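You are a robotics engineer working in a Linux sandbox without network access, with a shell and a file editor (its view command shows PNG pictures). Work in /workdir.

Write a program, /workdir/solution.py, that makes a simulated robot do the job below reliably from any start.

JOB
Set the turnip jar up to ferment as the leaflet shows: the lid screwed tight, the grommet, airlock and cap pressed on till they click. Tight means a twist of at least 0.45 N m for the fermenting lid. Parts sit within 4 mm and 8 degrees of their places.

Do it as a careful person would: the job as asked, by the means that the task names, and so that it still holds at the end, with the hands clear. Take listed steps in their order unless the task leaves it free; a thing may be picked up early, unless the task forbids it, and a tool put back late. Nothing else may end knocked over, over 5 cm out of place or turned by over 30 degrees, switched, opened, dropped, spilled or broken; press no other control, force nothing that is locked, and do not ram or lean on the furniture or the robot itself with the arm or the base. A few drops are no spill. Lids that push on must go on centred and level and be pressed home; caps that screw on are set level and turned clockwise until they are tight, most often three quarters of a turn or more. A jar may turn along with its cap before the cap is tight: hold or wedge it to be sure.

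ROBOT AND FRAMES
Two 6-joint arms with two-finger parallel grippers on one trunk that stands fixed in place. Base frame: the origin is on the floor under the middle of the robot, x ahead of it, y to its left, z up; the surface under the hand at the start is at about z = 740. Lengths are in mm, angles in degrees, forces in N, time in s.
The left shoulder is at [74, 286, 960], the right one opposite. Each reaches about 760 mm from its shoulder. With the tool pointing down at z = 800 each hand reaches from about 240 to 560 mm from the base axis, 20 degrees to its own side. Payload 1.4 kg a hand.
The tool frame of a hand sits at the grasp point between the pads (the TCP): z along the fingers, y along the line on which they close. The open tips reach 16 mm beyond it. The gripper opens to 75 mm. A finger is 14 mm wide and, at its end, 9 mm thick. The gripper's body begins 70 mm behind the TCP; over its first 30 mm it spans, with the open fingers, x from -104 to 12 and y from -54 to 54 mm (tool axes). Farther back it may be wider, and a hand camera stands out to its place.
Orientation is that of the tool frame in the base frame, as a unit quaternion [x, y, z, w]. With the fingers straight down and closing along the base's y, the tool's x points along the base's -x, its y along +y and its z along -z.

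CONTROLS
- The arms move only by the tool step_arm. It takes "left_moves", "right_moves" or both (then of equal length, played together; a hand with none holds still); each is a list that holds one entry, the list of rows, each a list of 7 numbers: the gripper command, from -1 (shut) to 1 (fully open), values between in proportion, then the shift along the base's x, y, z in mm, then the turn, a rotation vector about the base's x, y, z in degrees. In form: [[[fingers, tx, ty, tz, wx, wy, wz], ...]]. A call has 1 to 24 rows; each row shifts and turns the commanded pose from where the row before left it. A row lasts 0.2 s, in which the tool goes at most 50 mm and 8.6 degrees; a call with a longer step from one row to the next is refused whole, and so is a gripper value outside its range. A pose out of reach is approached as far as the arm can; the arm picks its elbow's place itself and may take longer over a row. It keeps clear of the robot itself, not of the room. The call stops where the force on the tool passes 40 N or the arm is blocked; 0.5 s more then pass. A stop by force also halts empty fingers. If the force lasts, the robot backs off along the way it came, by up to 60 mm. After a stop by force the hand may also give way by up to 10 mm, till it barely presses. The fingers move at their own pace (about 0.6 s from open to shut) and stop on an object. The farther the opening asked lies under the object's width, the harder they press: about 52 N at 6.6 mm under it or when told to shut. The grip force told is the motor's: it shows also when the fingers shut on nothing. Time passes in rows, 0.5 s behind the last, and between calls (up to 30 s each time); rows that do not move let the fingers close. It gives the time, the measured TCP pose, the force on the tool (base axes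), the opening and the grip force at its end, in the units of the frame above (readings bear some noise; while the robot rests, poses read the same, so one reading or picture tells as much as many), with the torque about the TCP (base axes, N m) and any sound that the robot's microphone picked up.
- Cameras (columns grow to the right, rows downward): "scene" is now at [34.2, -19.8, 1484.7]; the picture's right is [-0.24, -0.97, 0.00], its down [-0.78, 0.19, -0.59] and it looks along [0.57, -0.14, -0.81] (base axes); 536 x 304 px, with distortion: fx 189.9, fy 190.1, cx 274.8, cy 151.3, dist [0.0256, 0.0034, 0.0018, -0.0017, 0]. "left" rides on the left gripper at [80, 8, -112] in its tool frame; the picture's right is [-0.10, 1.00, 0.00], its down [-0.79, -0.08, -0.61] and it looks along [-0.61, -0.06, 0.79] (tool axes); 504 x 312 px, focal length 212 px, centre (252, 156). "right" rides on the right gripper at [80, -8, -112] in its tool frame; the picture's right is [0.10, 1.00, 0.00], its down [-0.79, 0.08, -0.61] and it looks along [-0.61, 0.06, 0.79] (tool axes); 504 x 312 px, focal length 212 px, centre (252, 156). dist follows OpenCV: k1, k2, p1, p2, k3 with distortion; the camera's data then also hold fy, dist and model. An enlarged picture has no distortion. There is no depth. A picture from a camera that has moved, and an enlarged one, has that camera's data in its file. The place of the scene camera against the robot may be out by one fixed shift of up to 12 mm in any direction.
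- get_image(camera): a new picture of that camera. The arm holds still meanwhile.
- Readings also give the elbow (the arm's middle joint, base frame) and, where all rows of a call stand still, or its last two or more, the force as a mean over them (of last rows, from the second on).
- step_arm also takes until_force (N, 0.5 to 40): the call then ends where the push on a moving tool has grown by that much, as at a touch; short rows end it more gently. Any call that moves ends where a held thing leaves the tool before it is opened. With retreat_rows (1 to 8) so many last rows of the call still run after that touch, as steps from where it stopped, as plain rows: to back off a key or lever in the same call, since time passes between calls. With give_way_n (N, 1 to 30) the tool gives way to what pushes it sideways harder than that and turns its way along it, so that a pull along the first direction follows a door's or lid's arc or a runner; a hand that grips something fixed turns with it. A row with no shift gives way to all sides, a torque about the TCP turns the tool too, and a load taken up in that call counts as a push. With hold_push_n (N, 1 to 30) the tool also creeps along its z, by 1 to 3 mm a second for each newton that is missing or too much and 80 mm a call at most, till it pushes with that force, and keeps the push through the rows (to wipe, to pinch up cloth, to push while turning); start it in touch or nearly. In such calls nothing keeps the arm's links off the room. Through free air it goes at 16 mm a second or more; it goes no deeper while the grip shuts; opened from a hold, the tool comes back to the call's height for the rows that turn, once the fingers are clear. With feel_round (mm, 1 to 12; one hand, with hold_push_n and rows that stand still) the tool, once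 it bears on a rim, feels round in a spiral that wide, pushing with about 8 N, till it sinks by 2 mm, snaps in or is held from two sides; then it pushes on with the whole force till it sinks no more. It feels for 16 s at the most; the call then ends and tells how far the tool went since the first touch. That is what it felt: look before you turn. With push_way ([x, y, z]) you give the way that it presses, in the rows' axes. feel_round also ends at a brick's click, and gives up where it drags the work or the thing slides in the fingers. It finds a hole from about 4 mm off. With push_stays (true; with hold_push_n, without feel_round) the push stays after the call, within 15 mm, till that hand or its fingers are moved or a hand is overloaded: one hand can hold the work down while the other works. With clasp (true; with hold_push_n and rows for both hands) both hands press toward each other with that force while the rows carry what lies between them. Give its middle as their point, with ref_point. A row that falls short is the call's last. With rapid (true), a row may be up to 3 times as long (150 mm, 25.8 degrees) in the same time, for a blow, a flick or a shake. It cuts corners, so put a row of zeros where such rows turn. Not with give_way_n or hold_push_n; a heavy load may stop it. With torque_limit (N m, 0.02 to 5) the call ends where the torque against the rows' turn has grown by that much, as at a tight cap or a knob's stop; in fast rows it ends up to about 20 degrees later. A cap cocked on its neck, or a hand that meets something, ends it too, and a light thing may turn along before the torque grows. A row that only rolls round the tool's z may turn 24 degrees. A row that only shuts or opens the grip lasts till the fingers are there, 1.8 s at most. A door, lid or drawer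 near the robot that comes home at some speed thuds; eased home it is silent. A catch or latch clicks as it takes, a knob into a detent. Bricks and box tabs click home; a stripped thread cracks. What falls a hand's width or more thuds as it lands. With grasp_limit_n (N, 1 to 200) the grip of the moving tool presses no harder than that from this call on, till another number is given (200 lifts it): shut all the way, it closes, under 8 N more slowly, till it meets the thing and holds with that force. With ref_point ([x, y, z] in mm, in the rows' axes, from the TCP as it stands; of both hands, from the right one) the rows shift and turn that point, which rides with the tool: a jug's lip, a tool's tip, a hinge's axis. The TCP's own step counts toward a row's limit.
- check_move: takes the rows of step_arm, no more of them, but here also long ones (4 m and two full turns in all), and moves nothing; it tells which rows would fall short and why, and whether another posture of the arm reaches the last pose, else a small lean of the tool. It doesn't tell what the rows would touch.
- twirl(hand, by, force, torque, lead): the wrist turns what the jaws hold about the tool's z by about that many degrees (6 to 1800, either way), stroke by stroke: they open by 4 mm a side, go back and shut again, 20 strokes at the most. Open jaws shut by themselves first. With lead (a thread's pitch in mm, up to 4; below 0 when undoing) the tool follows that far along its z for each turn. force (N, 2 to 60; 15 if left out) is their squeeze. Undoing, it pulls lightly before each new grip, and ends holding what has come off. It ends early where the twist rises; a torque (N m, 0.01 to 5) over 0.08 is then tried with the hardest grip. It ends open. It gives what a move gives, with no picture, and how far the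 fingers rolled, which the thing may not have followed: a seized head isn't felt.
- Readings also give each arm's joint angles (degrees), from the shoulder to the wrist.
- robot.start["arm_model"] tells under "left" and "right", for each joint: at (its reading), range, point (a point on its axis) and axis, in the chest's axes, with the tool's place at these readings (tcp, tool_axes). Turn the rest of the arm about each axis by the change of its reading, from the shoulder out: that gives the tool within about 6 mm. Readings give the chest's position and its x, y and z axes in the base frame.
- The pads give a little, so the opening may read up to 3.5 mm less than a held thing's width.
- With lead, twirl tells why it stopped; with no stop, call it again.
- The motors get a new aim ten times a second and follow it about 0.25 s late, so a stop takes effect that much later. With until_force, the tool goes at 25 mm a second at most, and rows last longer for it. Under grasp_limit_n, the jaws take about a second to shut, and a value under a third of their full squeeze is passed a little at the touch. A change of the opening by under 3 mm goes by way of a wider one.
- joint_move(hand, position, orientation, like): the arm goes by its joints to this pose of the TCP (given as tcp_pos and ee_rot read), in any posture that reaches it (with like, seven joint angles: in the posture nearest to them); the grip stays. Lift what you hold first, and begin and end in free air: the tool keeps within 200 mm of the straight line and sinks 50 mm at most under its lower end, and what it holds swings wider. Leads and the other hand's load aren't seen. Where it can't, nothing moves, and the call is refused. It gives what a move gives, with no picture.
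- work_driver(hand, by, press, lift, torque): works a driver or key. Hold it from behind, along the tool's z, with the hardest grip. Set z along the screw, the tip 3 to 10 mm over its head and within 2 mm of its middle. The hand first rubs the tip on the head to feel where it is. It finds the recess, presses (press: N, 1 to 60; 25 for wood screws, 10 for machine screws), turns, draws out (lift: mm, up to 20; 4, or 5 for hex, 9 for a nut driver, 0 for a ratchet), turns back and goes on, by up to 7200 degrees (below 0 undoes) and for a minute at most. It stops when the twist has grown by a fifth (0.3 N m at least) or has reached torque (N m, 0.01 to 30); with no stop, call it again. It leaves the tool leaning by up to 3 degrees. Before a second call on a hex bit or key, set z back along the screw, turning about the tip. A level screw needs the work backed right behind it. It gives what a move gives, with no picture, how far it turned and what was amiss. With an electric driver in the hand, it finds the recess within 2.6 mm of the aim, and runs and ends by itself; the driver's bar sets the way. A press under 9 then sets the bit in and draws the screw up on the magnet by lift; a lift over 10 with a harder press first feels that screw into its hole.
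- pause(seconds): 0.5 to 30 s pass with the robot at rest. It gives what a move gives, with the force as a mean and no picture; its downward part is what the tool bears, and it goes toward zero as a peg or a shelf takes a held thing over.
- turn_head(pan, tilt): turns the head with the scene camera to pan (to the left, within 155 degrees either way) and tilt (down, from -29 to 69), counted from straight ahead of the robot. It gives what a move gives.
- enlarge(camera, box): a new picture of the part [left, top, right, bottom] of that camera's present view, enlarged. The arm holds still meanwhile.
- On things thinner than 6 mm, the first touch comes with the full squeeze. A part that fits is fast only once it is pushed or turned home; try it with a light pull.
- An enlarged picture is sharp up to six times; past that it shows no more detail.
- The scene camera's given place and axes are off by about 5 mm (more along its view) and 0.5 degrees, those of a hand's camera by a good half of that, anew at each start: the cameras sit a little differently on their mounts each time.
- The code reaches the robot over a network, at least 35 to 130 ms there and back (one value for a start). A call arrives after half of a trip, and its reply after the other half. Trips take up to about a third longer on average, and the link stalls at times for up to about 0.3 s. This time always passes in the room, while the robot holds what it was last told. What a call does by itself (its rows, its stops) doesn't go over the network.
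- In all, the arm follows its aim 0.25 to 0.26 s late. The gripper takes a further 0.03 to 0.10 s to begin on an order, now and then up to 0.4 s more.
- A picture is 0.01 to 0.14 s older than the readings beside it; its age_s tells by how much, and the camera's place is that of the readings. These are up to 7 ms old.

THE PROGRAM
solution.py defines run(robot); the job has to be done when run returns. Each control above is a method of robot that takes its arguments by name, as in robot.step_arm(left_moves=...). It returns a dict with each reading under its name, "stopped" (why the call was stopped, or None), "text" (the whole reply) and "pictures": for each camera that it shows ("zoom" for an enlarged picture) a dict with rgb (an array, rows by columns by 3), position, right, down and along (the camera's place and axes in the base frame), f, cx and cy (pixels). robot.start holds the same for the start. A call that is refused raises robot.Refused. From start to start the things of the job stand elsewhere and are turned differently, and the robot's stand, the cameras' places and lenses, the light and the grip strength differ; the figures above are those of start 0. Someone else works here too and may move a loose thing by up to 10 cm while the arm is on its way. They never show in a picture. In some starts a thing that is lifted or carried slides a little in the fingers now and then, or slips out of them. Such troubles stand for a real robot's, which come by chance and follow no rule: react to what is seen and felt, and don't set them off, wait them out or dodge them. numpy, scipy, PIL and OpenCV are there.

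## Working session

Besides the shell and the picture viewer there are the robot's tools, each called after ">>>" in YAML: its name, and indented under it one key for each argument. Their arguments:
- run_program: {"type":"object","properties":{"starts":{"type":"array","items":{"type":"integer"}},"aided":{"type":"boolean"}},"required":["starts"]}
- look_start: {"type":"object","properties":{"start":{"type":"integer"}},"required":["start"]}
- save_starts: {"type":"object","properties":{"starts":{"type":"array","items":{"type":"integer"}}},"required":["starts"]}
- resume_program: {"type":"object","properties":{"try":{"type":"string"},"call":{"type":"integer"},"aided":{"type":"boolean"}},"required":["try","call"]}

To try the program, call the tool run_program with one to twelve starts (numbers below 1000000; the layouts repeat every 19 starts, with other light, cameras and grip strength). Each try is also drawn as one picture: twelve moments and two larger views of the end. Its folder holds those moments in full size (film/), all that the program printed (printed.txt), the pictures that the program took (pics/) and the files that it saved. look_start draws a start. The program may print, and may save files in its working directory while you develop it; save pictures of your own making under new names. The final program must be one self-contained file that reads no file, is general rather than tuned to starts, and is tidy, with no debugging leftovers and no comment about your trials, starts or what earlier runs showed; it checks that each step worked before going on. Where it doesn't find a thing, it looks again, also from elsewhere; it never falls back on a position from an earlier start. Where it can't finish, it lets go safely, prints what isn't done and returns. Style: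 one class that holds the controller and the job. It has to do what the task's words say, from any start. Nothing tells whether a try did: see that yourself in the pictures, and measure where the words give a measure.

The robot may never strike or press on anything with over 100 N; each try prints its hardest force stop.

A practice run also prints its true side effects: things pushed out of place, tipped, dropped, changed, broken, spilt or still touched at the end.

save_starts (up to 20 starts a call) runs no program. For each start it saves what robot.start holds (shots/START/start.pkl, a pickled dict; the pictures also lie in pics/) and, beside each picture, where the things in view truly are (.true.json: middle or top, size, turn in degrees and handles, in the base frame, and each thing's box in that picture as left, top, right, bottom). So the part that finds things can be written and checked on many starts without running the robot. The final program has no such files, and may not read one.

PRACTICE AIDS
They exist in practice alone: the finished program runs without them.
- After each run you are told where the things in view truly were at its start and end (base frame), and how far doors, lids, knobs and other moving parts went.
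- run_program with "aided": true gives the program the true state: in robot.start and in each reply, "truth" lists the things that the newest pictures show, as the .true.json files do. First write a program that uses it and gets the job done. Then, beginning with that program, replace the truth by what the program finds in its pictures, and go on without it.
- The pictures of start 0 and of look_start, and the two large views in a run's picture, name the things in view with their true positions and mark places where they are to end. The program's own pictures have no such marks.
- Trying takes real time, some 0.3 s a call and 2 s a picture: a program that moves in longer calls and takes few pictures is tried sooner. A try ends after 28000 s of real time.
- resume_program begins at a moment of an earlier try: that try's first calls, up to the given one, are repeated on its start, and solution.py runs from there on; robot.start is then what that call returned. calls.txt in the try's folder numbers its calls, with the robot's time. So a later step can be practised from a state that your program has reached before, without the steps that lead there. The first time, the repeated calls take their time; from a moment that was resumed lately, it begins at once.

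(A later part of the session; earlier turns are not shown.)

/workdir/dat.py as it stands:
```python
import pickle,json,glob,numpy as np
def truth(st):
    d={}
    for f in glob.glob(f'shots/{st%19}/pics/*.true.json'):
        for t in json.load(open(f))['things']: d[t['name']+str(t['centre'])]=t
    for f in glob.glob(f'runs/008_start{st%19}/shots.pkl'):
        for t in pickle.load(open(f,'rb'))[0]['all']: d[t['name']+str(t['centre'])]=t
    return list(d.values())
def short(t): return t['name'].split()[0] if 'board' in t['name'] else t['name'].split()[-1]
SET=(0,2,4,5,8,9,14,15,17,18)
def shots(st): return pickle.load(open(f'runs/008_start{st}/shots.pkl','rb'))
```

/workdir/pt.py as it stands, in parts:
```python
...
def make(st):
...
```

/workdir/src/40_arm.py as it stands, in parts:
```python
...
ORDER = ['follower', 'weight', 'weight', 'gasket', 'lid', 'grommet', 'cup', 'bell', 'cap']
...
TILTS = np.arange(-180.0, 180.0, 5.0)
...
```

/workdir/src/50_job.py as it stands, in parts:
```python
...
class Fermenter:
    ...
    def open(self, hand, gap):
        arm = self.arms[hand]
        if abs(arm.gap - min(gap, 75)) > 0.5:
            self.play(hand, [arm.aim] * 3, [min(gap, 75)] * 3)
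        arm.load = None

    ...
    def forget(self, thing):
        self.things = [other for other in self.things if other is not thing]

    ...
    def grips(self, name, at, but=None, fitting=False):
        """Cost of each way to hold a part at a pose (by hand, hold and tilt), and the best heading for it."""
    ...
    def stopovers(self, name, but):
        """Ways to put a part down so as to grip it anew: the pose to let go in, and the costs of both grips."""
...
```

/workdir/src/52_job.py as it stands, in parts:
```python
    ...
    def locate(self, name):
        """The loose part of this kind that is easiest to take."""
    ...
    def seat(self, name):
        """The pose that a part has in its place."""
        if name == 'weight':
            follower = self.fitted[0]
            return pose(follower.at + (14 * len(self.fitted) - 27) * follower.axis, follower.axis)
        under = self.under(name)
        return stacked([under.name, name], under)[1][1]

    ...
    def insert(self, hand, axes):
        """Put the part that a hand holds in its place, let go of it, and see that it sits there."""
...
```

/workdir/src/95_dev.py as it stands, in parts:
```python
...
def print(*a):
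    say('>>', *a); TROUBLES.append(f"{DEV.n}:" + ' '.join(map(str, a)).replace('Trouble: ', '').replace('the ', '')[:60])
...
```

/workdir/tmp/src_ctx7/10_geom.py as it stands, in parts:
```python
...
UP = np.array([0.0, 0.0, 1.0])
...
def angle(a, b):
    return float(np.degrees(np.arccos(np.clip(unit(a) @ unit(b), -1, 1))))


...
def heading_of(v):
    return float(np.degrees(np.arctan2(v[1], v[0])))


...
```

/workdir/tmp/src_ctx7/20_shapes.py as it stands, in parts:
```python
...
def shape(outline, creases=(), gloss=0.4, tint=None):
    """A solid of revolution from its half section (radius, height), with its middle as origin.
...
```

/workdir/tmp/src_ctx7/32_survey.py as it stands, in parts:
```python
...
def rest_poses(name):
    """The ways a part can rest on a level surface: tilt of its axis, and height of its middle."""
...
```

```bash
cd /workdir && sed -n 331,600p src/52_job.py
```

```text
                raise RuntimeError(f'the {name} has not gone home')
        self.fitted.append(Data(name=name, at=seen.at if name == 'follower' else seat.at, axis=UP))
        self.tried, self.placed = [], None

    def centre_follower(self):
        """The follower slides about in the jar: take it by its stem and bring it to the middle."""
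        follower = self.fitted[0]
        for _ in range(3):
            hand = self.vantage(follower.at + 20 * UP, lambda sight: 10 * (1 + sight[:, 2]), (190.0, 230.0))
            self.sight_jar(hand)
            view = self.look(hand, around('follower', follower, 16.0))
            if not (self.refit(view, self.jar) and self.refit(view, follower)):
                raise RuntimeError('the follower is not to be seen in the jar')
            if norm((follower.at - self.jar.at)[:2]) < 2.2:
                break
            hand, heading, tilt = self.easiest_grip(follower)
            axes = self.take_hold(hand, follower, Data(level=21.0, aside=0.0, roll=0.0, width=12.0), heading, tilt)
            follower.at[:2] = self.jar.at[:2]
            self.ease(hand, *self.holding(hand, pose(follower.at), axes), 1.0, within=0.8)
            self.open(hand, 30)
            self.shift(hand, 45 * UP, 0.3)
        self.centred = True

    # ------------------------------------------------------------ screwing the lid on

    def stroke_range(self, hand):
        """The cost of a hand's turning the lid, its tilt, and the heading from which and how far it can turn it."""
        lid = self.fitted[4]
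        costs = self.grips('lid', pose(lid.at), lid, fitting=True).all[list(SIDES).index(hand), 0]
        usable = np.isfinite(costs) & (costs < costs.min() + 1.5) & (TILTS[:, None] > 10)
        k = np.argmax(usable.sum(1) - np.minimum(costs.min(1), 99))
        first = last = costs[k].argmin()
        while usable[k, (first + 1) % len(HEADINGS)] and first - last < 10:
            first += 1
        while usable[k, last - 1] and first - last < 11:
            last -= 1
        return Data(cost=costs[k].min() + 60 / (first - last) if first > last else np.inf, tilt=TILTS[k],
                    first=10.0 * first - 180, span=10.0 * (first - last))

    def short_strokes(self, hand, holder):
        """The cost of turning the lid by 30 degrees, by tilt and first heading, with the other arm in this place."""
        lid, error = self.fitted[4], self.cameras[hand].error
        tilts, headings = np.meshgrid(TILTS, HEADINGS, indexing='ij')
        at, axes = grip_on(pose(lid.at), holds('lid')[0], headings, tilts)
        postures, lifted = (inverse(hand, at + up * UP, axes, error) for up in (0, 32))
        costs = (strain(postures) + strain(lifted)) / 2 + ((tilts - 30) / 25) ** 2
        costs[abs(tilts - 25) > 30] = np.inf
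        reached, around_it = np.isfinite(costs), self.obstacles(hand, lid) + arm_blocks(holder)
        if reached.any():
            room = clearances(forward(hand, postures[reached], error), hand_balls(72)[16:], around_it)
            costs[reached] += lack_of(room.min(1))
        return np.max([np.roll(costs, k, axis=1) for k in range(4)], axis=0)

    def last_stroke(self, hand):
        """The best short stroke that the robot will make while its other hand holds the jar."""
        costs = self.short_strokes(hand, self.tool(OTHER[hand]))
        heights, turned = np.array([32, 20, 10] + [0] * 7), np.array([0] * 7 + [10, 20, 30])
        while costs.min() < 8:
            k, j = np.unravel_index(costs.argmin(), costs.shape)
            at, axes = grip_on(pose(self.fitted[4].at), holds('lid')[0], HEADINGS[j] - turned, TILTS[k])
            postures = self.solve(hand, at + np.outer(heights, UP), axes)
            if not self.barred(hand, self.pushing(hand, postures, [0] * 4 + [4, 8] + [12] * 4)):
                return Data(cost=costs[k, j], tilt=TILTS[k], first=HEADINGS[j], span=30.0)
            costs[k - 1:k + 2, np.arange(j - 1, j + 2) % len(HEADINGS)] = np.inf
        raise RuntimeError('one hand is in the way of the other')

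    def stroke(self, hand, way, degrees, force, step, enough):
        """Grip the lid's knob and turn it clockwise, pushing down, till the twist is enough.

        Returns how far it has turned, and the twist after each step.
        """
        if not np.isfinite(way.cost):
            raise RuntimeError(f'the {hand} hand cannot turn the lid')
        lid = self.fitted[4]
        self.take_hold(hand, lid, holds('lid')[0], way.first, way.tilt)
        here = self.tool(hand)
        swung = lambda by: (lid.at + about(2, -by) @ (here.at - lid.at), about(2, -by) @ here.axes)
        self.lean(hand, *swung(0), 0.0, force, rows=1)
        turned, twists = 0.0, [0.0]
        while turned < degrees and twists[-1] < enough(twists):
            angles = np.linspace(turned, min(turned + step(twists[-1]), degrees), int(step(twists[-1]) / 5) + 2)[1:]
            postures = [self.solve(hand, *swung(by)) for by in angles]
            self.play(hand, self.pushing(hand, postures, [force] * len(angles)), bearing=True)
            turned = angles[-1]
            twists.append(self.now[hand + '_moment'][2])
        turned = -turn_of(self.tool(hand).axes @ here.axes.T)[2]
        lid.at[2] = max(lid.at[2] - PITCH * turned / 360, self.seat('lid').at[2])
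        self.lean(hand, *swung(turned), force, 0.0, rows=1)
        self.open(hand, 72)
        self.shift(hand, 35 * UP, 0.5)
        return turned, twists[1:]

    def run_down(self):
        """Turn the lid down its thread till it is snug. The push on the lid keeps the jar from turning so far."""
        ways = {hand: self.stroke_range(hand) for hand in SIDES}
        hand = min(SIDES, key=lambda hand: ways[hand].cost + self.arms[hand].parked)
        self.park(OTHER[hand])
        running = []
        snug = lambda twists: SNUG + (np.median(running + twists[1:-1]) if len(running + twists) > 2 else SNUG)
        while self.to_run_down > 0:
            degrees = min(ways[hand].span, self.to_run_down + 10)
            turned, twists = self.stroke(hand, ways[hand], degrees, 20.0, lambda twist: 25.0, snug)
            self.to_run_down = 0 if twists[-1] >= snug([0.0] + twists) else self.to_run_down - max(turned, 10)
            running += twists
        self.sight_jar(hand)

    def handle_grip(self, heading, aslant, tilt):
        axes = tool(heading + 180 + aslant, tilt)
        return self.jar.at + 86 * level(heading) - axes @ (PAD - [0, 0, 6]), axes

    def handle_grips(self, hand, by):
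        """The ways for a hand to hold the jar's handle, once that has been turned clockwise by so much."""
        slants, tilts = (each.ravel() for each in np.meshgrid(np.arange(-40, 41, 10.0), np.arange(40, 71, 10.0)))
        error, (at, axes) = self.cameras[hand].error, self.handle_grip(self.handle - by, slants, tilts)
        postures, backed = (inverse(hand, at - back * axes[..., 2], axes, error) for back in (0, 45))
        inward = wrap(SIDES[hand] * (self.handle - by + slants) - 90)
        costs = (strain(postures) + strain(backed)) / 2 + (slants / 30) ** 2 + (by > 0) * (2 + by / 60)
        costs += np.maximum(60 - tilts, 0) * (0.04 + np.maximum(inward - 15, 0) / 150)
        for tried in self.tried:
            costs += 3 * ramp(degrees_apart(axes, tried.axes), 25, 5) * (tried.hand == hand)
        for k in np.flatnonzero(np.isfinite(costs) & (abs(inward - 20) <= 50)):
            room = clearances(forward(hand, np.array([postures[k], backed[k]]), error), hand_balls(44),
                              self.obstacles(hand, 'handle')).min()
            if room > 6:
                yield Data(cost=costs[k] + 3 * ramp(room, 18, 4) ** 2, hand=hand, by=by, aslant=slants[k],
                           tilt=tilts[k], place=forward(hand, postures[k], error))

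    def plan_hold(self):
        """Which hand is to hold the jar's handle, how, and how far the jar must be turned for it first."""
        options, best = [], Data(cost=np.inf)
        loose = np.vstack([[0, 0, 0], *(ring_points(thing.name, thing) for thing in self.things)])
        for by in range(0, 360, 10):
            if by and distance_to([handle_block(self.jar, self.handle - by - 15)], loose).min() < 5:
                break
            options += [option for hand in SIDES for option in self.handle_grips(hand, by)]
        for option in sorted(options, key=lambda option: option.cost):
            if option.cost < best.cost:
                option.cost += self.short_strokes(OTHER[option.hand], option.place).min()
                best = min(best, option, key=lambda option: option.cost)
        if not np.isfinite(best.cost):
            raise RuntimeError('no hand can hold the jar')
        return best

    def hold_handle(self, hold):
        hand = hold.hand
        self.open(hand, 44)
        at, axes = self.handle_grip(self.handle, hold.aslant, hold.tilt)
        self.tried.append(Data(hand=hand, at=at, axes=axes))
        self.travel(hand, self.solve(hand, at - 45 * axes[:, 2], axes))
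        self.arms[hand].way_out = -axes[:, 2]
        self.ease(hand, at, axes, free=False)
        self.shut(hand, 12.0)

    def tighten(self):
        """Twist the lid tight while the other hand holds the jar by its handle."""
        hold = self.plan_hold()
        hand = OTHER[hold.hand]
        if hold.by:
            way = self.stroke_range(hand)
            self.handle -= self.stroke(hand, way, min(hold.by + 5, way.span), 3.0, lambda twist: 50.0,
                                       lambda twists: TIGHT)[0]
            return self.sight_jar(hand)
        self.hold_handle(hold)
        way = self.last_stroke(hand)
        for _ in range(4):
            twists = self.stroke(hand, way, way.span, 10.0, lambda twist: 5.0 if twist < 0.5 else 3.5,
                                 lambda twists: TIGHT)[1]
            self.tight = twists[-1] >= TIGHT
            if self.tight:
                break
        self.open(hold.hand, 44)
        self.withdraw(hold.hand)

    # ------------------------------------------------------------ the job

    def prepare(self):
        """Map the table and get to know both arms."""
        self.call('turn_head', pan=0, tilt=60)
        for hand in SIDES:
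            self.park(hand)
        self.snap('scene')
        self.survey()
        for hand in SIDES:
            if hand not in self.calibrated:
                self.calibrate(hand)
                self.park(hand)
        self.survey()
        self.seek(PARTS)

    def step(self, after_trouble):
        """Do the next thing that is to be done."""
        done = len(self.fitted)
        if len(self.calibrated) < 2:
            return self.prepare()
        if after_trouble or (done == 5 and self.to_run_down <= 0 and not self.tight):
            self.survey()
        if done == 3 and not self.centred:
            return self.centre_follower()
        if done == 5 and not self.tight:
            return self.run_down() if self.to_run_down > 0 else self.tighten()
        holder = next((hand for hand in SIDES if self.arms[hand].load), None)
        if self.placed and not holder and ORDER[done] in self.missing():
            steep = 0.85 - 0.15 * self.placed.looks
            hand = self.vantage(self.seat(ORDER[done]).at, lambda sight: 10 * abs(sight[:, 2] + steep), (200.0, 250.0))
            self.sight_jar(hand)
            return self.confirm(hand)
        self.placed = None
        if not after_trouble:
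            self.glance()
        hand = holder or self.fetch(ORDER[done])
        plan = self.plan_onward(hand)
        if plan.stopover:
            return self.put_down(hand, plan.stopover, plan.axes_there)
        return self.insert(hand, plan.axes_there)

    def draw_back(self):
        """After a trouble: stop pushing, let go of all but a part that is being carried, and lift the hands."""
        for hand, arm in self.arms.items():
            if not arm.parked:
                self.relax(hand)
                if not arm.load or arm.load.fixed or self.gap(hand) < arm.load.hold.width - 6:
                    wider = 30 if arm.way_out[2] < 1 else 3.5 if 52 < self.gap(hand) < 56 else 14
                    self.open(hand, max(arm.gap, self.gap(hand) + wider))
        for hand, arm in self.arms.items():
            if not arm.parked:
                self.withdraw(hand)

    def give_up(self):
        """Put down what is held, and take the hands away."""
        self.draw_back()
        for hand, arm in self.arms.items():
            if arm.load:
                name, axes = arm.load.name, self.tool(hand).axes
                spot = min(self.free_spots(name, None), key=lambda spot: norm(spot - self.tool(hand).at))
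                axes = tool(heading_of(spot - [60, 300 * SIDES[hand], 0]), 20)
                goal = pose(spot, axes @ arm.load.axis)
                goal.at[2] += spot[2] - ring_points(name, goal)[:, 2].min()
                self.put_down(hand, goal, axes)
            self.park(hand)

    def attempt(self, action, *arguments):
        """Tells whether an action went through."""
        try:
            action(*arguments)
        except (RuntimeError, ValueError, IndexError, cv2.error, self.robot.Refused) as trouble:
            print('Trouble:', trouble)
            return False
        return True

    def undone(self):
        sprung = self.clicks < sum(PARTS[part.name].tips > 0 for part in self.fitted)
        return (ORDER[len(self.fitted):] + ['tightening the lid'] * (not self.tight)
                + ['a joint of the airlock, which has sprung open'] * sprung)

    def work(self):
        troubles, went_well = 0, True
        for _ in range(80):
            done = len(self.fitted)
            if done == len(ORDER) or troubles == 8:
                break
            went_well = self.attempt(self.step, not went_well)
            troubles = 0 if len(self.fitted) > done else troubles + (not went_well)
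            if not went_well:
                self.attempt(self.draw_back)
        self.attempt(self.give_up)
        print('Not done: ' + ', '.join(self.undone()) if self.undone() else 'The jar is set up.')


def run(robot):
    Fermenter(robot).work()
```

```bash
cd /workdir && cat src/40_arm.py && cat pt.py
```

```text
# ---------------------------------------------------------------- the arms

SIDES = {'left': 1, 'right': -1}
OTHER = {'left': 'right', 'right': 'left'}
JOINT_LOW = np.array([-148.0, -88.0, 2.0, -88.0, 2.0, -118.0])
JOINT_HIGH = np.array([173.0, 118.0, 175.0, 88.0, 178.0, 118.0])
STIFFNESS = np.array([74.0, 74.0, 74.0, 9.4, 9.4, 9.4])
FRICTION = np.array([0.4, 1.5, 1.15, 1.05, 0.75, 0.8])
SHAKE = np.array([1, 1, -1, 1, 1, 1])
FINGERS_DOWN = np.diag([-1.0, 1.0, -1.0])
PAD = np.array([1.0, 0.0, 9.0])
TIP = 9.0

# A camera's error: six joint offsets (degrees), a shift of its base (mm) and a twist of its mount (degrees).
NO_ERROR = np.zeros(12)
HAND_ERROR = np.array([0.7, 0.7, 0.9, 3.0, 2.0, 2.0, 5.0, 5.0, 5.0, 0.35, 0.35, 0.35])
SCENE_ERROR = np.array([1.0, 1.0, 1.0, 1.0, 1.0, 1.0, 9.0, 9.0, 9.0, 0.6, 0.6, 0.6])


def about(k, degrees):
    """Rotation matrices about the k-th coordinate axis."""
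    a, i, j = np.radians(degrees), (k + 1) % 3, (k + 2) % 3
    matrix = np.zeros(np.shape(a) + (3, 3))
    matrix[..., k, k] = 1
    matrix[..., i, i] = matrix[..., j, j] = np.cos(a)
    matrix[..., j, i], matrix[..., i, j] = np.sin(a), -np.sin(a)
    return matrix


def tool(heading, tilt):
    """Axes of a tool that leans outward from straight down, with its camera underneath."""
    return about(2, heading) @ about(1, -np.asarray(tilt)) @ FINGERS_DOWN


def forward(hand, joints, error=NO_ERROR):
    """Where the elbow, the wrist, the wrist's motor and the tool are at these joint readings."""
    side, q = SIDES[hand], np.moveaxis(np.asarray(joints) + error[:6], -1, 0)
    yaw = about(2, -side * q[0])
    elbow = error[6:9] + [60, 300 * side, 960] + yaw @ [20, 0, 0] + yaw @ about(1, q[1]) @ [0, 0, 264]
    wrist = elbow + yaw @ about(1, q[1] + q[2] - 90) @ [245, 0, 60]
    pitch = yaw @ about(1, q[1] + q[2] + q[3] - 180)
    axes = pitch @ about(0, side * (q[4] - 90)) @ about(2, side * q[5]) @ FINGERS_DOWN
    return Data(elbow=elbow, wrist=wrist, motor=wrist + pitch @ [60, 0, -74],
                at=wrist + pitch @ [0, 0, -74] + axes @ [44, 0, 166.3], axes=axes @ turn(error[9:]))


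def inverse(hand, at, axes, error=NO_ERROR):
    """Joint readings that put the tool there; not a number where it is too far."""
    side, axes = SIDES[hand], axes @ turn(-error[9:])
    x, y, z = np.moveaxis(at - axes @ [44, 0, 166.3] - error[6:9] - [60, 300 * side, 960], -1, 0)
    yaw = np.degrees(np.arctan2(y, x))
    rest = about(2, -yaw) @ axes @ FINGERS_DOWN
    pitch = np.degrees(np.arctan2(rest[..., 0, 2], rest[..., 2, 2]))
    roll = -np.degrees(np.arcsin(np.clip(rest[..., 1, 2], -1, 1)))
    rest = about(0, -roll) @ about(1, -pitch) @ rest
    spin = np.degrees(np.arctan2(rest[..., 1, 0], rest[..., 0, 0]))
    out, up = np.hypot(x, y) - 20 + 74 * np.sin(np.radians(pitch)), z + 74 * np.cos(np.radians(pitch))
    upper, fore, span = 264.0, np.hypot(245, 60), np.hypot(out, up)
    with np.errstate(invalid='ignore'):
        shoulder = 90 - np.degrees(np.arctan2(up, out) + np.arccos((upper**2 + span**2 - fore**2) / (2 * upper * span)))
        elbow = 180 + np.degrees(np.arctan2(60, 245) - np.arccos((upper**2 + fore**2 - span**2) / (2 * upper * fore)))
    joints = [-side * yaw, shoulder, elbow, wrap(pitch - shoulder - elbow + 180), 90 + side * roll, side * spin]
    return np.stack(joints, -1) - error[:6]


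def strain(joints):
    """How awkward a posture is: near a joint's end, twisted or stretched. Infinite where it can't be held."""
    room = np.minimum(joints - JOINT_LOW, JOINT_HIGH - joints).min(-1)
    cost = 2 * ramp(room, 18, 4) ** 2 + 3 * ramp(joints[..., 2], 60, 24) ** 2
    cost = cost + 0.5 * ((joints[..., 4] - 90) / 45) ** 2 + 0.4 * (joints[..., 5] / 70) ** 2
    return np.where((room > 4) & (joints[..., 2] > 24), cost, np.inf)


def lean_on(hand, joints, error, point, force, torque=(0, 0, 0)):
    """By how much the soft joints must be told to go on, so that a point of the tool pushes and twists so."""
    here, moved = forward(hand, joints, error), forward(hand, joints + 0.01 * np.eye(6), error)
    shifts = moved.at + moved.axes @ point - here.at - here.axes @ point
    work = shifts / 1000 @ force + np.radians(turn_of(moved.axes @ here.axes.T)) @ torque
    return np.degrees(work / np.radians(0.01) / STIFFNESS)


def hand_balls(gap):
    """Balls (x, y, z, radius) that cover a hand, in its tool frame: four for the tips, then the fingers, then the rest."""
    finger = [(3, 4.5, 11.5, 4.5), (-3, 4.5, 11.5, 4.5), (2, 4, -3, 6), (-14, 3, -4, 5), (0, 7, -22, 8), (-24, 6, -23, 7),
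              (-5, 13, -45, 13), (-36, 11, -47, 12), (-5, 14, -64, 15), (-45, 13, -66, 14), (-85, 12, -70, 13)]
    balls = [(x, side * (gap / 2 + y), z, radius) for x, y, z, radius in finger for side in (-1, 1)]
    balls += [(x, y, -84, 19) for x in (-86, -46, -6) for y in (-38, 0, 38)]
    balls += [(-44, 0, z, 40) for z in (-122, -166, -205, -240)]
    return np.array(balls + [(82, 0, -114, 22), (50, 0, -128, 10), (20, 0, -140, 10)], float)


def block(at, half, axes=np.eye(3)):
    """An obstacle: a box with three half sizes, or a cylinder with its radius and half height."""
    return Data(at=np.array(at, float), half=np.array(half, float), axes=axes)


def blocks_of(name, at):
    """Cylinders that cover a part."""
    section, cuts = SHAPES[name].section, {'follower': [-20.0], 'lid': [2.0], 'jar': [54.0]}.get(name, [])
    heights = [section[:, 1].min(), *cuts, section[:, 1].max()]
    return [block(at.at + at.axis * (low + high) / 2, (section[section[:, 1] >= low, 0].max(), (high - low) / 2),
                  frame(at.axis)) for low, high in zip(heights, heights[1:])]


def arm_blocks(place):
    """Boxes that cover a hand with some room to spare, and cylinders that cover its motor and its forearm."""
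    boxes = (((-20, 0, -28), (38, 45, 45)), ((-45, 0, -85), (69, 68, 28)), ((-44, 0, -170), (52, 52, 80)),
             ((55, 0, -122), (58, 30, 32)))
    forearm = block((place.wrist + place.elbow) / 2, (48, 135), frame(place.elbow - place.wrist))
    return ([block(place.at + place.axes @ middle, half, place.axes) for middle, half in boxes]
            + [block(place.motor, (48, 48), place.axes), forearm])


def handle_block(jar, heading):
    return block(jar.at + 72 * level(heading) - 8 * UP, (25, 10, 39), about(2, heading))


def distance_to(blocks, points):
    least = np.full(points.shape[:-1], 500.0, np.float32)
    flat = points.reshape(-1, 3)
    low, high = flat.min(0), flat.max(0)
    for each in blocks:
        if norm(each.at - np.clip(each.at, low, high)) < norm(each.half) + 90:
            local = abs(np.float32(points - each.at) @ np.float32(each.axes))
            sizes = [local[..., 0], local[..., 1]] if len(each.half) == 3 else [np.hypot(local[..., 0], local[..., 1])]
            beyond = [size - half for size, half in zip([*sizes, local[..., 2]], np.float32(each.half))]
            outside = np.sqrt(sum(np.maximum(part, 0) ** 2 for part in beyond))
            least = np.minimum(least, outside + np.minimum(np.maximum.reduce(beyond), 0))
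    return least


def clearances(place, balls, blocks):
    """For each posture, the room around each ball of the hand and, last, around the wrist and the forearm."""
    points = place.at[:, None] + balls[:, :3] @ np.swapaxes(place.axes, 1, 2)
    forearm = [place.wrist + share * (place.elbow - place.wrist) for share in (0.2, 0.45, 0.7)]
    room = distance_to(blocks, np.concatenate([points, np.stack([place.motor, *forearm], 1)], 1))
    return room - np.append(balls[:, 3], [42, 38, 38, 38])


def lack_of(room):
    """The cost of having only so much room. The balls are a little larger than the hand."""
    return np.where(room > -5, 3 * ramp(room, 18, 2) ** 2 + 12 * ramp(room, 2, -5), np.inf)


def adjust(cameras, sightings):
    """Find the cameras' errors, and the things' places, that agree best with all that was seen."""
    things = list({id(seen.thing): seen.thing for seen in sightings}.values())
    index = {id(thing): 12 * len(cameras) + 3 * k for k, thing in enumerate(things)}
    for _ in range(5):
        normal = np.zeros((12 * len(cameras) + 3 * len(things),) * 2)
        moment = np.zeros(len(normal))

        def add(columns, rows, miss, soft=np.inf):
            weight = 1 / (1 + miss @ miss / soft ** 2)
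            normal[np.ix_(columns, columns)] += weight * rows.T @ rows
            moment[columns] -= weight * rows.T @ miss

        for k, (name, camera) in enumerate(cameras.items()):
            own, mine = np.arange(12) + 12 * k, [seen for seen in sightings if seen.camera == name]
            errors = camera.error + np.vstack([np.zeros(12), 0.01 * np.eye(12)])
            sizes = np.array([expected_error(name, camera, error) for error in errors])
            add(own, (sizes[1:] - sizes[0]).T / 0.01, sizes[0])
            if not mine:
                continue
            places = [camera_base(name, camera, np.array([seen.joints for seen in mine]), error) for error in errors]
            at = np.array([p.at + (p.axes @ np.array([s.at for s in mine])[..., None])[..., 0] for p in places])
            axis = np.array([(p.axes @ np.array([s.axis for s in mine])[..., None])[..., :2, 0] for p in places])
            for i, seen in enumerate(mine):
                rows = seen.weights @ np.hstack([(at[1:, i] - at[0, i]).T / 0.01, -np.eye(3)])
                add(np.append(own, index[id(seen.thing)] + np.arange(3)), rows,
                    seen.weights @ (at[0, i] - seen.thing.at), 4.0)
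                add(own, seen.upright * (axis[1:, i] - axis[0, i]).T / 0.01, seen.upright * axis[0, i], 3.0)
        for thing in things:
            add([index[id(thing)] + 2], np.eye(1) / thing.doubt, (thing.at[2:] - thing.height) / thing.doubt, 4.0)
        step = np.linalg.solve(normal + 1e-4 * np.eye(len(normal)), moment)
        for k, camera in enumerate(cameras.values()):
            camera.error = camera.error + step[12 * k:12 * k + 12]
        for thing in things:
            thing.at = thing.at + step[index[id(thing)]:index[id(thing)] + 3]


def camera_base(name, camera, joints, error):
    """The frame that a camera rides on: the tool of a hand, or the head."""
    if name in SIDES:
        return forward(name, joints, error)
    return Data(at=camera.home + error[6:9], axes=turn(error[9:]))


def expected_error(name, camera, error):
    """An error in units of its usual size. A hand is about where it reads in its posture at the start."""
    if name not in SIDES:
        return error / SCENE_ERROR
    off = forward(name, camera.home, error).at - forward(name, camera.home).at
    return np.concatenate([error[:6], off, error[9:]]) / HAND_ERROR


# ---------------------------------------------------------------- how the parts are handled

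ORDER = ['follower', 'weight', 'weight', 'gasket', 'lid', 'grommet', 'cup', 'bell', 'cap']


def handling(width, levels, meet, lean, stop=0.0, press=0.0, aside=0.0, tilt=55.0, play=6.0, tips=0.0, ends=False):
    """How a part is gripped and put on.

    The pads close on a width, aside from the axis, at one of these levels over the part's foot (the
    first is the best for fitting it), with the tool tilted no more than so. A short part that lies
    may also be taken by its ends. The part meets the jar so far above its seat, and is let go at
    stop above it, or pressed down with a force: one that clicks by the finger tips, set so far apart.
    It may then seem to stand too high by its play. Let go with no more than this lean, it lands upright.
    """
    return Data(width=width, levels=levels, meet=meet, lean=lean, stop=stop, press=press, aside=aside, tilt=tilt,
                play=play, tips=tips, ends=ends)


SNUG, TIGHT = 0.2, 0.85
THREAD, PITCH = 620.0, 3.0
PARTS = {
    'follower': handling(12.0, (37.0, 28.0), meet=52.0, lean=45.0, press=1.0, play=8.0),
    'weight': handling(54.0, (8.5,), meet=45.0, lean=45.0, stop=36.0, play=9.0),
    'gasket': handling(10.0, (9.0,), meet=7.5, lean=65.0, press=4.0, aside=40.0, play=2.5),
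    'lid': handling(52.0, (29.5,), meet=16.0, lean=45.0, stop=6.4, press=4.0, play=3.5),
    'grommet': handling(26.0, (22.0, 14.0), meet=10.5, lean=12.0, press=16.0, tips=8.0, ends=True),
    'cup': handling(36.0, (40.0,), meet=19.0, lean=0.0, press=11.0, tilt=70.0, tips=27.0),
    'bell': handling(21.0, (30.0, 17.0), meet=39.0, lean=15.0, stop=16.0, tilt=95.0, play=5.0, ends=True),
    'cap': handling(42.0, (8.5,), meet=9.0, lean=45.0, press=8.0, tips=16.0, ends=True),
}
TILTS = np.arange(-180.0, 180.0, 5.0)
HEADINGS = np.arange(-180.0, 180.0, 10.0)


def holds(name):
    """The ways to hold a part: the pads' level over its middle, their offset from its axis, and the tool's roll."""
    part, height = PARTS[name], SHAPES[name].height
    found = [Data(level=level - height / 2, aside=side * part.aside, roll=0.0, width=part.width)
             for level in part.levels for side in ((-1, 1) if part.aside else (0,))]
    return found + [Data(level=0.0, aside=0.0, roll=90.0, width=height)] * part.ends


def tool_at(at, hold, axes):
    """Place of the tool that holds a part so, with these axes."""
    return at.at + hold.level * at.axis + hold.aside * axes[..., 1] - axes @ PAD


def grip_on(at, hold, heading, tilt):
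    """Place and axes of the tool that holds a part so; heading and tilt count from the part's axis."""
    axes = frame(at.axis) @ tool(heading, tilt) @ about(2, hold.roll)
    return tool_at(at, hold, axes), axes


def degrees_apart(axes, other):
    return np.degrees(np.arccos(np.clip(((axes * other).sum((-1, -2)) - 1) / 2, -1, 1)))


def on_jar(at):
    return at.at[2] > TABLE + 90


def rise_over(name, at, hold):
    """How far the hand must rise from a grip for the finger tips to clear the part."""
    return ring_points(name, at)[:, 2].max() - (at.at + hold.level * at.axis)[2] + TIP + 7
"""planner on the true layouts"""
import sys, time, glob, pickle
exec(''.join(open(f).read() for f in sorted(glob.glob('/workdir/src/[1-5]*.py'))))
from dat import *
np.set_printoptions(precision=1, suppress=True, linewidth=200)
def hd(axes): return heading_of(-axes[:, 0] + axes[:, 2])
def make(st):
    start=pickle.load(open(f'shots/{st}/start.pkl','rb'))
    b=Fermenter(Data(start=start)); T=truth(st); by={short(t):t for t in T}
    for h in SIDES: b.arms[h].parked=True
    b.boards=[Data(at=np.array([*by[n]['centre'][:2],740.]),axes=about(2,wrap(2*(by[n]['yaw']-90))/2)) for n in('white','grey')]
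    b.rack=b.boards[0].at+b.boards[0].axes@[55,-55,0]
    try: b.leaflet,b.edge=pickle.load(open('tmp/furn.pkl','rb'))[st]
    except Exception: b.leaflet,b.edge=None,230.
    j=by['jar']; b.jar=b.new_thing('jar',pose(np.array(j['centre'])+21.5*level(j['yaw']))); b.handle=j['yaw']+180
    for t in T:
        if short(t) in PARTS and all(norm(o.at-t['centre'])>5 for o in b.things):
            axis=np.array(t['axis']) if 'axis' in t else about(2,t['yaw'])@about(1,t['tilt'])@UP
            if 0<t['tilt']<30:
                g=np.array([level(h) for h in range(0,360,10)]); d=b.ground(t['centre']+g*SHAPES[short(t)].radius*0.95); down=-unit(((d-d.mean())@g)); axis=unit(UP+np.tan(np.radians(t['tilt']))*down)
            b.things.append(b.new_thing(short(t),pose(t['centre'],axis))); b.things[-1].sure=True
    return b
def txt(r): return f'{r.hand[0]} {r.hold.level:.0f}{"E" if r.hold.roll else ""} t{r.tilt:.0f} c{r.cost:.1f}'+(f' STOP({angle(r.stopover.axis,UP):.0f})' if r.stopover else '')
if __name__=='__main__':
  for st in [int(a) for a in sys.argv[1].split(',')]:
    b=make(st); out=''
    for k,n in enumerate(ORDER):
        if k==5:
            try: h=b.plan_hold(); out+=f' | HOLD {h.hand[0]} by{h.by} c{h.cost:.1f} span{b.stroke_range(OTHER[h.hand]).span:.0f}'
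            except RuntimeError as e: out+=' | NO HOLD'
        if any(t.name==n for t in b.things):
            t=b.locate(n)
            try: p=b.plan(t); out+=f' | {n[:3]} '+txt(p) if p.cost>3 or p.stopover or not 0<=p.tilt else ''
            except RuntimeError as e: out+=f' | {n[:3]} NONE {t.at} T{angle(t.axis,UP):.0f}'
            b.forget(t)
        s=b.seat(n); b.fitted.append(Data(name=n,at=s.at,axis=UP))
    print(st,b.jar.at[:2],out,flush=True)
```

```bash
cd /workdir && cat src/20_shapes.py && cat src/10_geom.py && cat tmp/ed.py && cat src/95_dev.py
```

```text
# ---------------------------------------------------------------- the parts

def shape(outline, creases=(), gloss=0.4, tint=None):
    """A solid of revolution from its half section (radius, height), with its middle as origin.

    Creases are the corners of the section that show as edges inside the silhouette. A clear part
    has a tint: the mix of tone channels that grows where the part lies in front of something.
    """
    section = np.array(outline, float)
    height = section[:, 1].max()
    section[:, 1] -= height / 2
    return Data(section=section, creases=creases, gloss=gloss, tint=tint, clear=tint is not None, height=height,
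                radius=section[:, 0].max())


SHAPES = {
    'jar': shape([(0, 0), (48, 0), (52, 4), (52, 118.5), (44, 130), (44, 150), (0, 150)], tint=(0, -1, -0.6)),
    'turnips': shape([(0, 0), (44.5, 0), (44.5, 94), (0, 94)]),
    'follower': shape([(0, 0), (36.2, 0), (37.5, 1.4), (37.5, 2.2), (6, 3.4), (6, 44.8), (3.9, 47.8), (0, 47.8)]),
    'weight': shape([(8.5, 0), (25.2, 0), (27, 1.7), (27, 11.6), (25.2, 13.8), (8.5, 13.8), (7, 12.4), (7, 1.4)],
                    (3, 4, 5, 6)),
    'gasket': shape([(35.2, 0), (38.2, 0), (38.4, 7), (45, 7), (45, 9.7), (35.2, 9.7)], (4, 5)),
    'lid': shape([(47.3, 0), (50, 0), (50, 19.8), (26, 19.8), (26, 35.8), (9, 35.8), (9, 17), (47.3, 17)],
                 (0, 1, 2, 3, 4, 5)),
    'grommet': shape([(5.1, 0), (6.4, 0), (8.3, 2.4), (8.3, 10.5), (13, 10.5), (13, 21.3), (6.4, 21.3), (5.3, 20.2)],
                     (0, 4, 5, 6, 7)),
    'cup': shape([(0, 0), (4.4, 0), (4.8, 1.5), (4.8, 19), (16.6, 19), (17.8, 20.6), (17.8, 68), (0, 68)], (6,),
                 tint=(0, -1, -0.4)),
    'bell': shape([(9.5, 0), (10.5, 0), (10.5, 33.1), (9.6, 34), (0, 34), (0, 32), (9.5, 32)], (0, 1, 2)),
    'cap': shape([(19, 0), (21, 0), (21, 12.9), (20.1, 14), (0, 14), (0, 12), (19, 12)], (0, 1, 2)),
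}

# Height of each part's middle over the jar's foot, once it is in its place.
SEATS = {'jar': 75.0, 'turnips': 53.0, 'follower': 122.0, 'weight': 109.0, 'gasket': 148.0, 'lid': 155.0,
         'grommet': 173.7, 'cup': 200.0, 'bell': 211.5, 'cap': 232.3}


def likeness(name, tone):
    """How much each pixel has the colour of a part, from 0 to 1.

    A tone is lightness, red over green and blue over green, as logs relative to the table top.
    """
    light, u, v = tone[..., 0], tone[..., 1], tone[..., 2]
    if name == 'turnips':
        return ramp(u, 0.15, 0.4) * ramp(v - 0.2 * u, -0.05, 0.05)
    if name == 'follower':
        return ramp(-u - v, 0.3, 0.6) * ramp(-u, 0.12, 0.25)
    if name == 'weight':
        return ramp(u + 0.6 * v, 0.06, 0.13) * ramp(u, 0.58, 0.45) * ramp(v, 0.25, 0.15) * ramp(light, -0.1, -0.25)
    if name == 'gasket':
        return ramp(u, 0.25, 0.4) * ramp(v + 0.25 * u, 0.04, -0.08)
    if name == 'cap':
        return ramp(u, 0.35, 0.6) * ramp(v - 0.35 * u, 0.07, -0.03) * ramp(v + 0.25 * u, -0.03, 0.07)
    if name == 'bell':
        return ramp(v - u, 0.4, 0.75)
    if name == 'cup':
        return ramp(-u, 0.14, 0.22) * ramp(v, 0.0, 0.12) * ramp(light, -1.4, -1.1)
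    if name == 'grommet':
        return ramp(light, -0.95, -1.35) * ramp(np.hypot(u + 0.1, v - 0.17), 0.45, 0.3)
    if name == 'lid':
        return ramp(np.hypot(u + 0.08, v - 0.14), 0.2, 0.12) * ramp(light, -0.9, -0.5)
    return ramp(-u - 0.6 * v, 0.0, 0.15)


def first_hit(body, origin, rays):
    """Distance along each ray to a solid of revolution, all in the solid's own frame."""
    (r0, z0), (r1, z1) = body.section.T[:, :, None], np.roll(body.section, -1, 0).T[:, :, None]
    z1 = np.where(abs(z1 - z0) < 1e-3, z0 + 1e-3, z1)
    slope = (r1 - r0) / (z1 - z0)
    here = r0 + slope * (origin[2] - z0)
    rate = slope * rays[:, 2]
    a = rays[:, 0] ** 2 + rays[:, 1] ** 2 - rate ** 2
    b = rays[:, :2] @ origin[:2] - here * rate
    c = origin[:2] @ origin[:2] - here ** 2
    with np.errstate(invalid='ignore', divide='ignore'):
        root = np.sqrt(b * b - a * c)
        t = np.array([(-b - root) / a, (-b + root) / a])
        share = (origin[2] + t * rays[:, 2] - z0) / (z1 - z0)
        return np.where((share >= 0) & (share <= 1) & (t > 0), t, np.inf).min((0, 1))


def hits(name, at, eye, points):
    """Distance from the eye to a part along the rays through these points."""
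    axes = frame(at.axis)
    return first_hit(SHAPES[name], (eye - at.at) @ axes, unit(points - eye) @ axes)


def contour(name, at, eye, spacing):
    """The edges that a part shows from the eye: points, outward directions, and which lie on its silhouette."""
    body, axes = SHAPES[name], frame(at.axis)
    eye = (eye - at.at) @ axes
    points, along, corner = [], [], []
    for i, ((r, z), (r1, z1)) in enumerate(zip(body.section, np.roll(body.section, -1, 0))):
        if r > 0:
            a = np.linspace(0, 2 * np.pi, max(10, int(2 * np.pi * r / spacing)), endpoint=False)
            points.append(np.stack([r * np.cos(a), r * np.sin(a), np.full_like(a, z)], 1))
            along.append(np.stack([-np.sin(a), np.cos(a), 0 * a], 1))
            corner.append(np.full(len(a), i))
        if r > 0 and r1 > 0 and z1 - z > 2.5:
            cos = (r + (r1 - r) / (z1 - z) * (eye[2] - z)) / max(np.hypot(*eye[:2]), 1e-6)
            count = int(np.ceil((z1 - z) / spacing))
            share = (np.arange(count)[:, None] + 0.5) / count
            for side in (-1, 1) if abs(cos) < 1 else ():
                a = np.arctan2(eye[1], eye[0]) + side * np.arccos(cos)
                p0, p1 = np.array([[k * np.cos(a), k * np.sin(a), h] for k, h in ((r, z), (r1, z1))])
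                points.append(p0 + share * (p1 - p0))
                along.append(np.tile(unit(p1 - p0), (count, 1)))
                corner.append(np.full(count, -1 - i))
    points, along, corner = np.vstack(points), np.vstack(along), np.concatenate(corner)
    out = unit(np.cross(along, points - eye))
    depth = np.linalg.norm(points - eye, axis=1)
    plus, minus = (first_hit(body, eye, unit(points + side * 0.12 * out - eye)) for side in (1, -1))
    silhouette = np.isinf(plus) != np.isinf(minus)
    out[np.isinf(minus)] *= -1
    in_view = np.maximum(plus, minus) > depth - 0.6
    step = np.maximum(plus, minus) > np.minimum(plus, minus) + 6
    crease = np.isin(corner, body.creases)
    keep = silhouette | (crease & (in_view | body.clear)) | (step & in_view & (np.minimum(plus, minus) > depth - 5))
    return Data(points=points[keep] @ axes.T + at.at, out=out[keep] @ axes.T, silhouette=silhouette[keep],
                corner=corner[keep])

import itertools
from types import SimpleNamespace as Data

import cv2
import numpy as np
from scipy.spatial.transform import Rotation

UP = np.array([0.0, 0.0, 1.0])
TABLE = 740.0
BOARD = 8.0


# ---------------------------------------------------------------- geometry

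def norm(v):
    return float(np.linalg.norm(v))


def unit(v):
    v = np.asarray(v, float)
    return v / np.maximum(np.linalg.norm(v, axis=-1, keepdims=True), 1e-9)


def turn(vector):
    """Rotation matrix of a rotation vector in degrees."""
    return cv2.Rodrigues(np.radians(np.asarray(vector, float)))[0]


def turn_of(matrix):
    """Rotation vector of a rotation matrix, in degrees."""
    return np.degrees(Rotation.from_matrix(matrix).as_rotvec())


def angle(a, b):
    return float(np.degrees(np.arccos(np.clip(unit(a) @ unit(b), -1, 1))))


def swing(a, b):
    """The shortest rotation vector that takes direction a to direction b."""
    across = np.cross(unit(a), unit(b))
    return (unit(across) if norm(across) > 1e-6 else frame(a)[:, 0]) * angle(a, b)


def frame(axis):
    """A right-handed frame whose third column is the axis."""
    z = unit(axis)
    x = np.eye(3)[0 if abs(z[0]) < 0.8 else 1]
    x = unit(x - z * (x @ z))
    return np.array([x, np.cross(z, x), z]).T


def level(heading):
    """The level unit vector with this heading in degrees."""
    return np.array([np.cos(np.radians(heading)), np.sin(np.radians(heading)), 0.0])


def heading_of(v):
    return float(np.degrees(np.arctan2(v[1], v[0])))


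def wrap(degrees):
    return (degrees + 180) % 360 - 180


def ramp(x, zero, one):
    return np.clip((x - zero) / (one - zero), 0, 1)


def pose(at, axis=UP):
    """Pose of a round part: its middle, and its axis, which points up once it is fitted."""
    return Data(at=np.array(at, float), axis=unit(axis))

A,J,K,D='src/40_arm.py','src/50_job.py','src/52_job.py','src/95_dev.py'
def sub(f,a,b,n=1):
    s=open(f).read(); assert s.count(a)==n,(f,a[:60],s.count(a)); open(f,'w').write(s.replace(a,b))
def method(f,name,new):
    s=open(f).read(); a=s.index(f'    def {name}('); import re
    m=re.compile(r'\n(?=    def |    # ---|\ndef )').search(s,a+10); b=m.start()+1 if m else len(s)
    open(f,'w').write(s[:a]+new.strip('\n')+'\n\n'+s[b:] if s[b:b+1]!='\n' else s[:a]+new.strip('\n')+'\n\n'+s[b:])


# ================================================================ DEV HARNESS (not in final)
import pickle, time, traceback, zlib, base64, builtins
np.set_printoptions(precision=1, suppress=True, linewidth=200)
LOG, VIEWS, TROUBLES = [], [], []
DEV = Data(bot=None, n=0, t0=time.process_time(), last=None, out=None, fits=[])
def short(t): return t['name'].split()[0] if 'board' in t['name'] else t['name'].split()[-1]
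def true_of(name, at):
    c = [t for t in (DEV.bot.now.get('truth') or []) if short(t) == name]
    if not c: return None
    t = min(c, key=lambda t: norm(at - t['centre']))
    return Data(at=np.array(t['centre']) + (21.5 * level(t['yaw']) if name == 'jar' else 0), tilt=t['tilt'], yaw=t['yaw'])
def say(*a): builtins.print(f"[{DEV.n}]", *a, file=DEV.out, flush=True)
def print(*a):
    say('>>', *a); TROUBLES.append(f"{DEV.n}:" + ' '.join(map(str, a)).replace('Trouble: ', '').replace('the ', '')[:60])
def versus(name, at):
    t = true_of(name, at.at)
    return f'{at.at} T{angle(at.axis, UP):.1f}' + (f' err{at.at - t.at} T{t.tilt} y{t.yaw:.0f}' if t else '')
def wrap_method(name, after, before=None):
    old = getattr(Fermenter, name)
    def new(self, *a, **k):
        if before: before(self, *a, **k)
        try:
            r = old(self, *a, **k)
        except Exception as e:
            if not getattr(e, 'told', 0):
                e.told = 1; say('RAISE', name, repr(e)[:150], sc())
                if not isinstance(e, RuntimeError): say(traceback.format_exc()[-700:])
            raise
        after(self, r, *a, **k); return r
    setattr(Fermenter, name, new)
def a_call(self, r, control, **k):
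    DEV.n += 1
    slim = dict(r, pictures={c: {a: b for a, b in p.items() if a != 'rgb'} for c, p in r.get('pictures', {}).items()})
    LOG.append((control, k, slim))
    if r.get('stopped'): say('STOPPED', r['stopped'][:150])
    if r.get('heard'): say('HEARD', r['heard'], r.get('left_force' if 'left_moves' in k else 'right_force'))
wrap_method('call', a_call)
def a_look(self, v, name, *a, **k):
    v.n = DEV.n; DEV.fits = []
    VIEWS.append(dict(n=DEV.n, camera=name, eye=v.eye, axes=v.axes, colour=self.cameras[name].colour, hidden=zlib.compress(np.uint8(v.hidden).tobytes()), fits=[]))
wrap_method('look', a_look)
_fit = fit
def fit(names, start, view, others=(), *a, **k):
    r = _fit(names, start, view, others, *a, **k); DEV.last = (names, r, view, others); DEV.fits.append(r)
    if VIEWS and getattr(view, 'n', -1) == VIEWS[-1]['n']:
        VIEWS[-1]['fits'].append((names, pose(start.at, start.axis), [(n, pose(o.at, o.axis)) for n, o in others], a, r))
    return r
_hollow = hollowness
def hollowness(bell, view, end):
    r = _hollow(bell, view, end); say('hollow %.2f' % r, 'end', end, 'at %.0f' % angle(view.eye - bell.at, end)); return r
def sc(f=None): f = f or (DEV.last and DEV.last[1]); return 'sc%.2f/%.2f' % (f.score, f.seen) if f else ''
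def yaws(self): return [(short(x), x['centre'][2], x['yaw']) for x in self.now.get('truth') or [] if short(x) in ('lid', 'jar')]
def checkpoint(self, *a):
    state = {k: v for k, v in vars(self).items() if k not in ('robot', 'now')}
    pickle.dump(state, open(f'state_{DEV.n:03d}.pkl', 'wb'))
    say('--- step', len(self.fitted), (ORDER + ['end'])[len(self.fitted)], '%.0fs' % self.now['time_s'], 'cpu%.0f' % (time.process_time() - DEV.t0))
def listing(s): return ' '.join(t.name[:3] + ('' if t.axis[2] > .9 else '_T%.0f' % angle(t.axis, UP)) for t in s.things)
wrap_method('step', lambda *a: None, checkpoint)
wrap_method('survey', lambda s, r: say('survey', listing(s), 'jar', s.jar.at, s.handle))
wrap_method('seek', lambda s, r, n: say('seek', listing(s)))
wrap_method('calibrate', lambda s, r, h: say('calib', h, s.cameras[h].error[:9], s.cameras[h].shift, s.arms[h].friction * 10, len(s.sightings)))
wrap_method('inspect', lambda s, r, h, t, **k: say('inspect', t.name, sc(), versus(t.name, r)))
def a_load(s, r, h):
    l = s.arms[h].load
    say('load', sc(max(DEV.fits, key=lambda f: f.evidence)), 'n%d gap' % len(DEV.fits), s.gap(h), l.at, 'phi%.0f' % heading_of(-l.axis[[2, 0]]), versus(l.name, s.load_pose(h)))
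wrap_method('check_load', a_load)
wrap_method('refit', lambda s, r, v, t, *a, **k: say('refit', t.name, sc(), versus(t.name, DEV.last[1]), (t.at - s.jar.at)[:2] if t.name == 'follower' else ''))
wrap_method('sight_jar', lambda s, r, h: say('sight', DEV.last[0], sc(), versus(DEV.last[0], DEV.last[1])))
def hd(axes): return heading_of(-axes[:, 0] + axes[:, 2])
def plan_text(r): return f'{r.hand} L{r.hold.level:.0f} a{r.hold.aside:.0f} r{r.hold.roll:.0f} tilt{r.tilt:.0f} cost{r.cost:.1f} to hd{hd(r.axes_there):.0f} ' + (f'STOPOVER {r.stopover.at} {r.stopover.axis}' if r.stopover else '')
wrap_method('pick', lambda *a: None, lambda s, t, r: say('pick', t.name, 'hd%.0f' % hd(r.axes), plan_text(r)))
wrap_method('plan_onward', lambda s, r, h: say('onward', plan_text(r)))
wrap_method('vantage', lambda s, r, *a: say('vantage', r, s.tool(r).at))
wrap_method('enter', lambda s, r, h, at, axes, meet: say('enter', r, s.tool(h).at - at, meet))
def a_lean(s, r, h, at, axes, before, force, radius=0.0, rows=4):
    if rows > 1: say('  lean', force, radius or '', s.tool(h).at - at, s.now[h + '_force'], versus(s.arms[h].load.name, s.load_pose(h)))
wrap_method('lean', a_lean)
def stackz(s): return [(short(x)[:3], x['centre'][2], x['tilt']) for x in s.now.get('truth') or [] if short(x) in ('grommet', 'cup', 'cap') and x['centre'][2] > 880]
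wrap_method('press_home', lambda s, r, h, name, axes, high: say('press_home', name, 'high%.1f' % high, 'clicks', s.clicks, stackz(s)))
wrap_method('grasp', lambda s, r, h, t, hold, axes, **k: say('grasp', t.name, 'gap', s.gap(h), (s.tool(h).at - tool_at(t, hold, axes)), s.now[h + '_force']))
wrap_method('sight_placed', lambda s, r, h: say('confirm', s.placed.name, sc(r[0]), 'off', r[0].at - r[1].at, versus(s.placed.name, r[0])))
wrap_method('stroke', lambda s, r, h, way, *a: say('stroke', h, 'first%.0f span%.0f tilt%.0f' % (way.first, way.span, way.tilt), 'turned%.0f' % r[0], r[1], yaws(s)))
wrap_method('plan_hold', lambda s, r: say('hold', {k: (v if k == 'hand' else round(float(v), 1)) for k, v in vars(r).items() if k != 'place'}))
wrap_method('hold_handle', lambda s, r, h: say('handle gap', s.gap(h.hand), yaws(s)))
wrap_method('barred', lambda s, r, *a: r and say('barred'))
wrap_method('attempt', lambda *a: None)
RESUME = None
def run(robot):
    DEV.out = open('dev.txt', 'w')
    DEV.bot = b = Fermenter(robot)
    if RESUME:
        DEV.n = RESUME[0]
        vars(b).update(pickle.loads(zlib.decompress(base64.b64decode(RESUME[1]))))
        for h in SIDES:
            vars(b).setdefault('placed', None)
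            b.play(h, b.tremble(h, b.arms[h].aim[None])); off = b.joints(h) - b.arms[h].aim
            if abs(off).max() > 1: say('RESYNC', h, off)
            b.arms[h].aim = b.joints(h)
    try:
        globals().get('experiment', Fermenter.work)(b)
    except Exception:
        builtins.print(traceback.format_exc()[-900:])
    finally:
        say('END cpu%.0f' % (time.process_time() - DEV.t0))
        builtins.print(' | '.join(TROUBLES)[-400:])
        pickle.dump(dict(log=LOG, views=VIEWS, first=RESUME[0] if RESUME else 0), open('log.pkl', 'wb'))
```

```bash
cd /workdir && cat > tmp/g9.py <<'E'
import sys; sys.path.insert(0,'/workdir')
exec(open('/workdir/pt.py').read().split("if __name__")[0])
b=make(9)
for n in ORDER[:5]:
    t=b.locate(n); b.forget(t); s=b.seat(n); b.fitted.append(Data(name=n,at=s.at,axis=UP))
t=b.locate('grommet'); print(t.at,t.axis, b.edge, rest_poses('grommet'))
g=b.grips('grommet',t,t)
def show(c,tag):
    for h in range(2):
        for k in range(c.shape[1]):
            f=np.isfinite(c[h,k])
            if f.any(): print(tag,h,k,' '.join(f'{TILTS[i]:.0f}:{c[h,k,i]:.0f}' for i in np.flatnonzero(f)))
show(g.cost,'pick')
st=b.stopovers('grommet',t)
for s in st:
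    a=angle(s.at.axis,UP)
    tot=(g.cost+s.put.cost).min()
    if np.isfinite(tot) and a<170: print(s.at.at, round(a), heading_of(s.at.axis), tot)
E
python tmp/g9.py | head -60
```

```text
[360. -40. 750.] [-0.  0. -1.] 216.50000000000006 [(0, 10.649999618530273), (180, 10.649999618530273), (60, 11.319482064507424)]
pick 0 0 175:22
pick 0 1 -145:14 -140:3 -135:2 -130:11 145:6 150:3 155:11 170:13 175:11
pick 1 1 -145:13 -140:1 -135:1 -130:10 145:5 150:3 155:2 160:2 165:4 170:5 175:14
```

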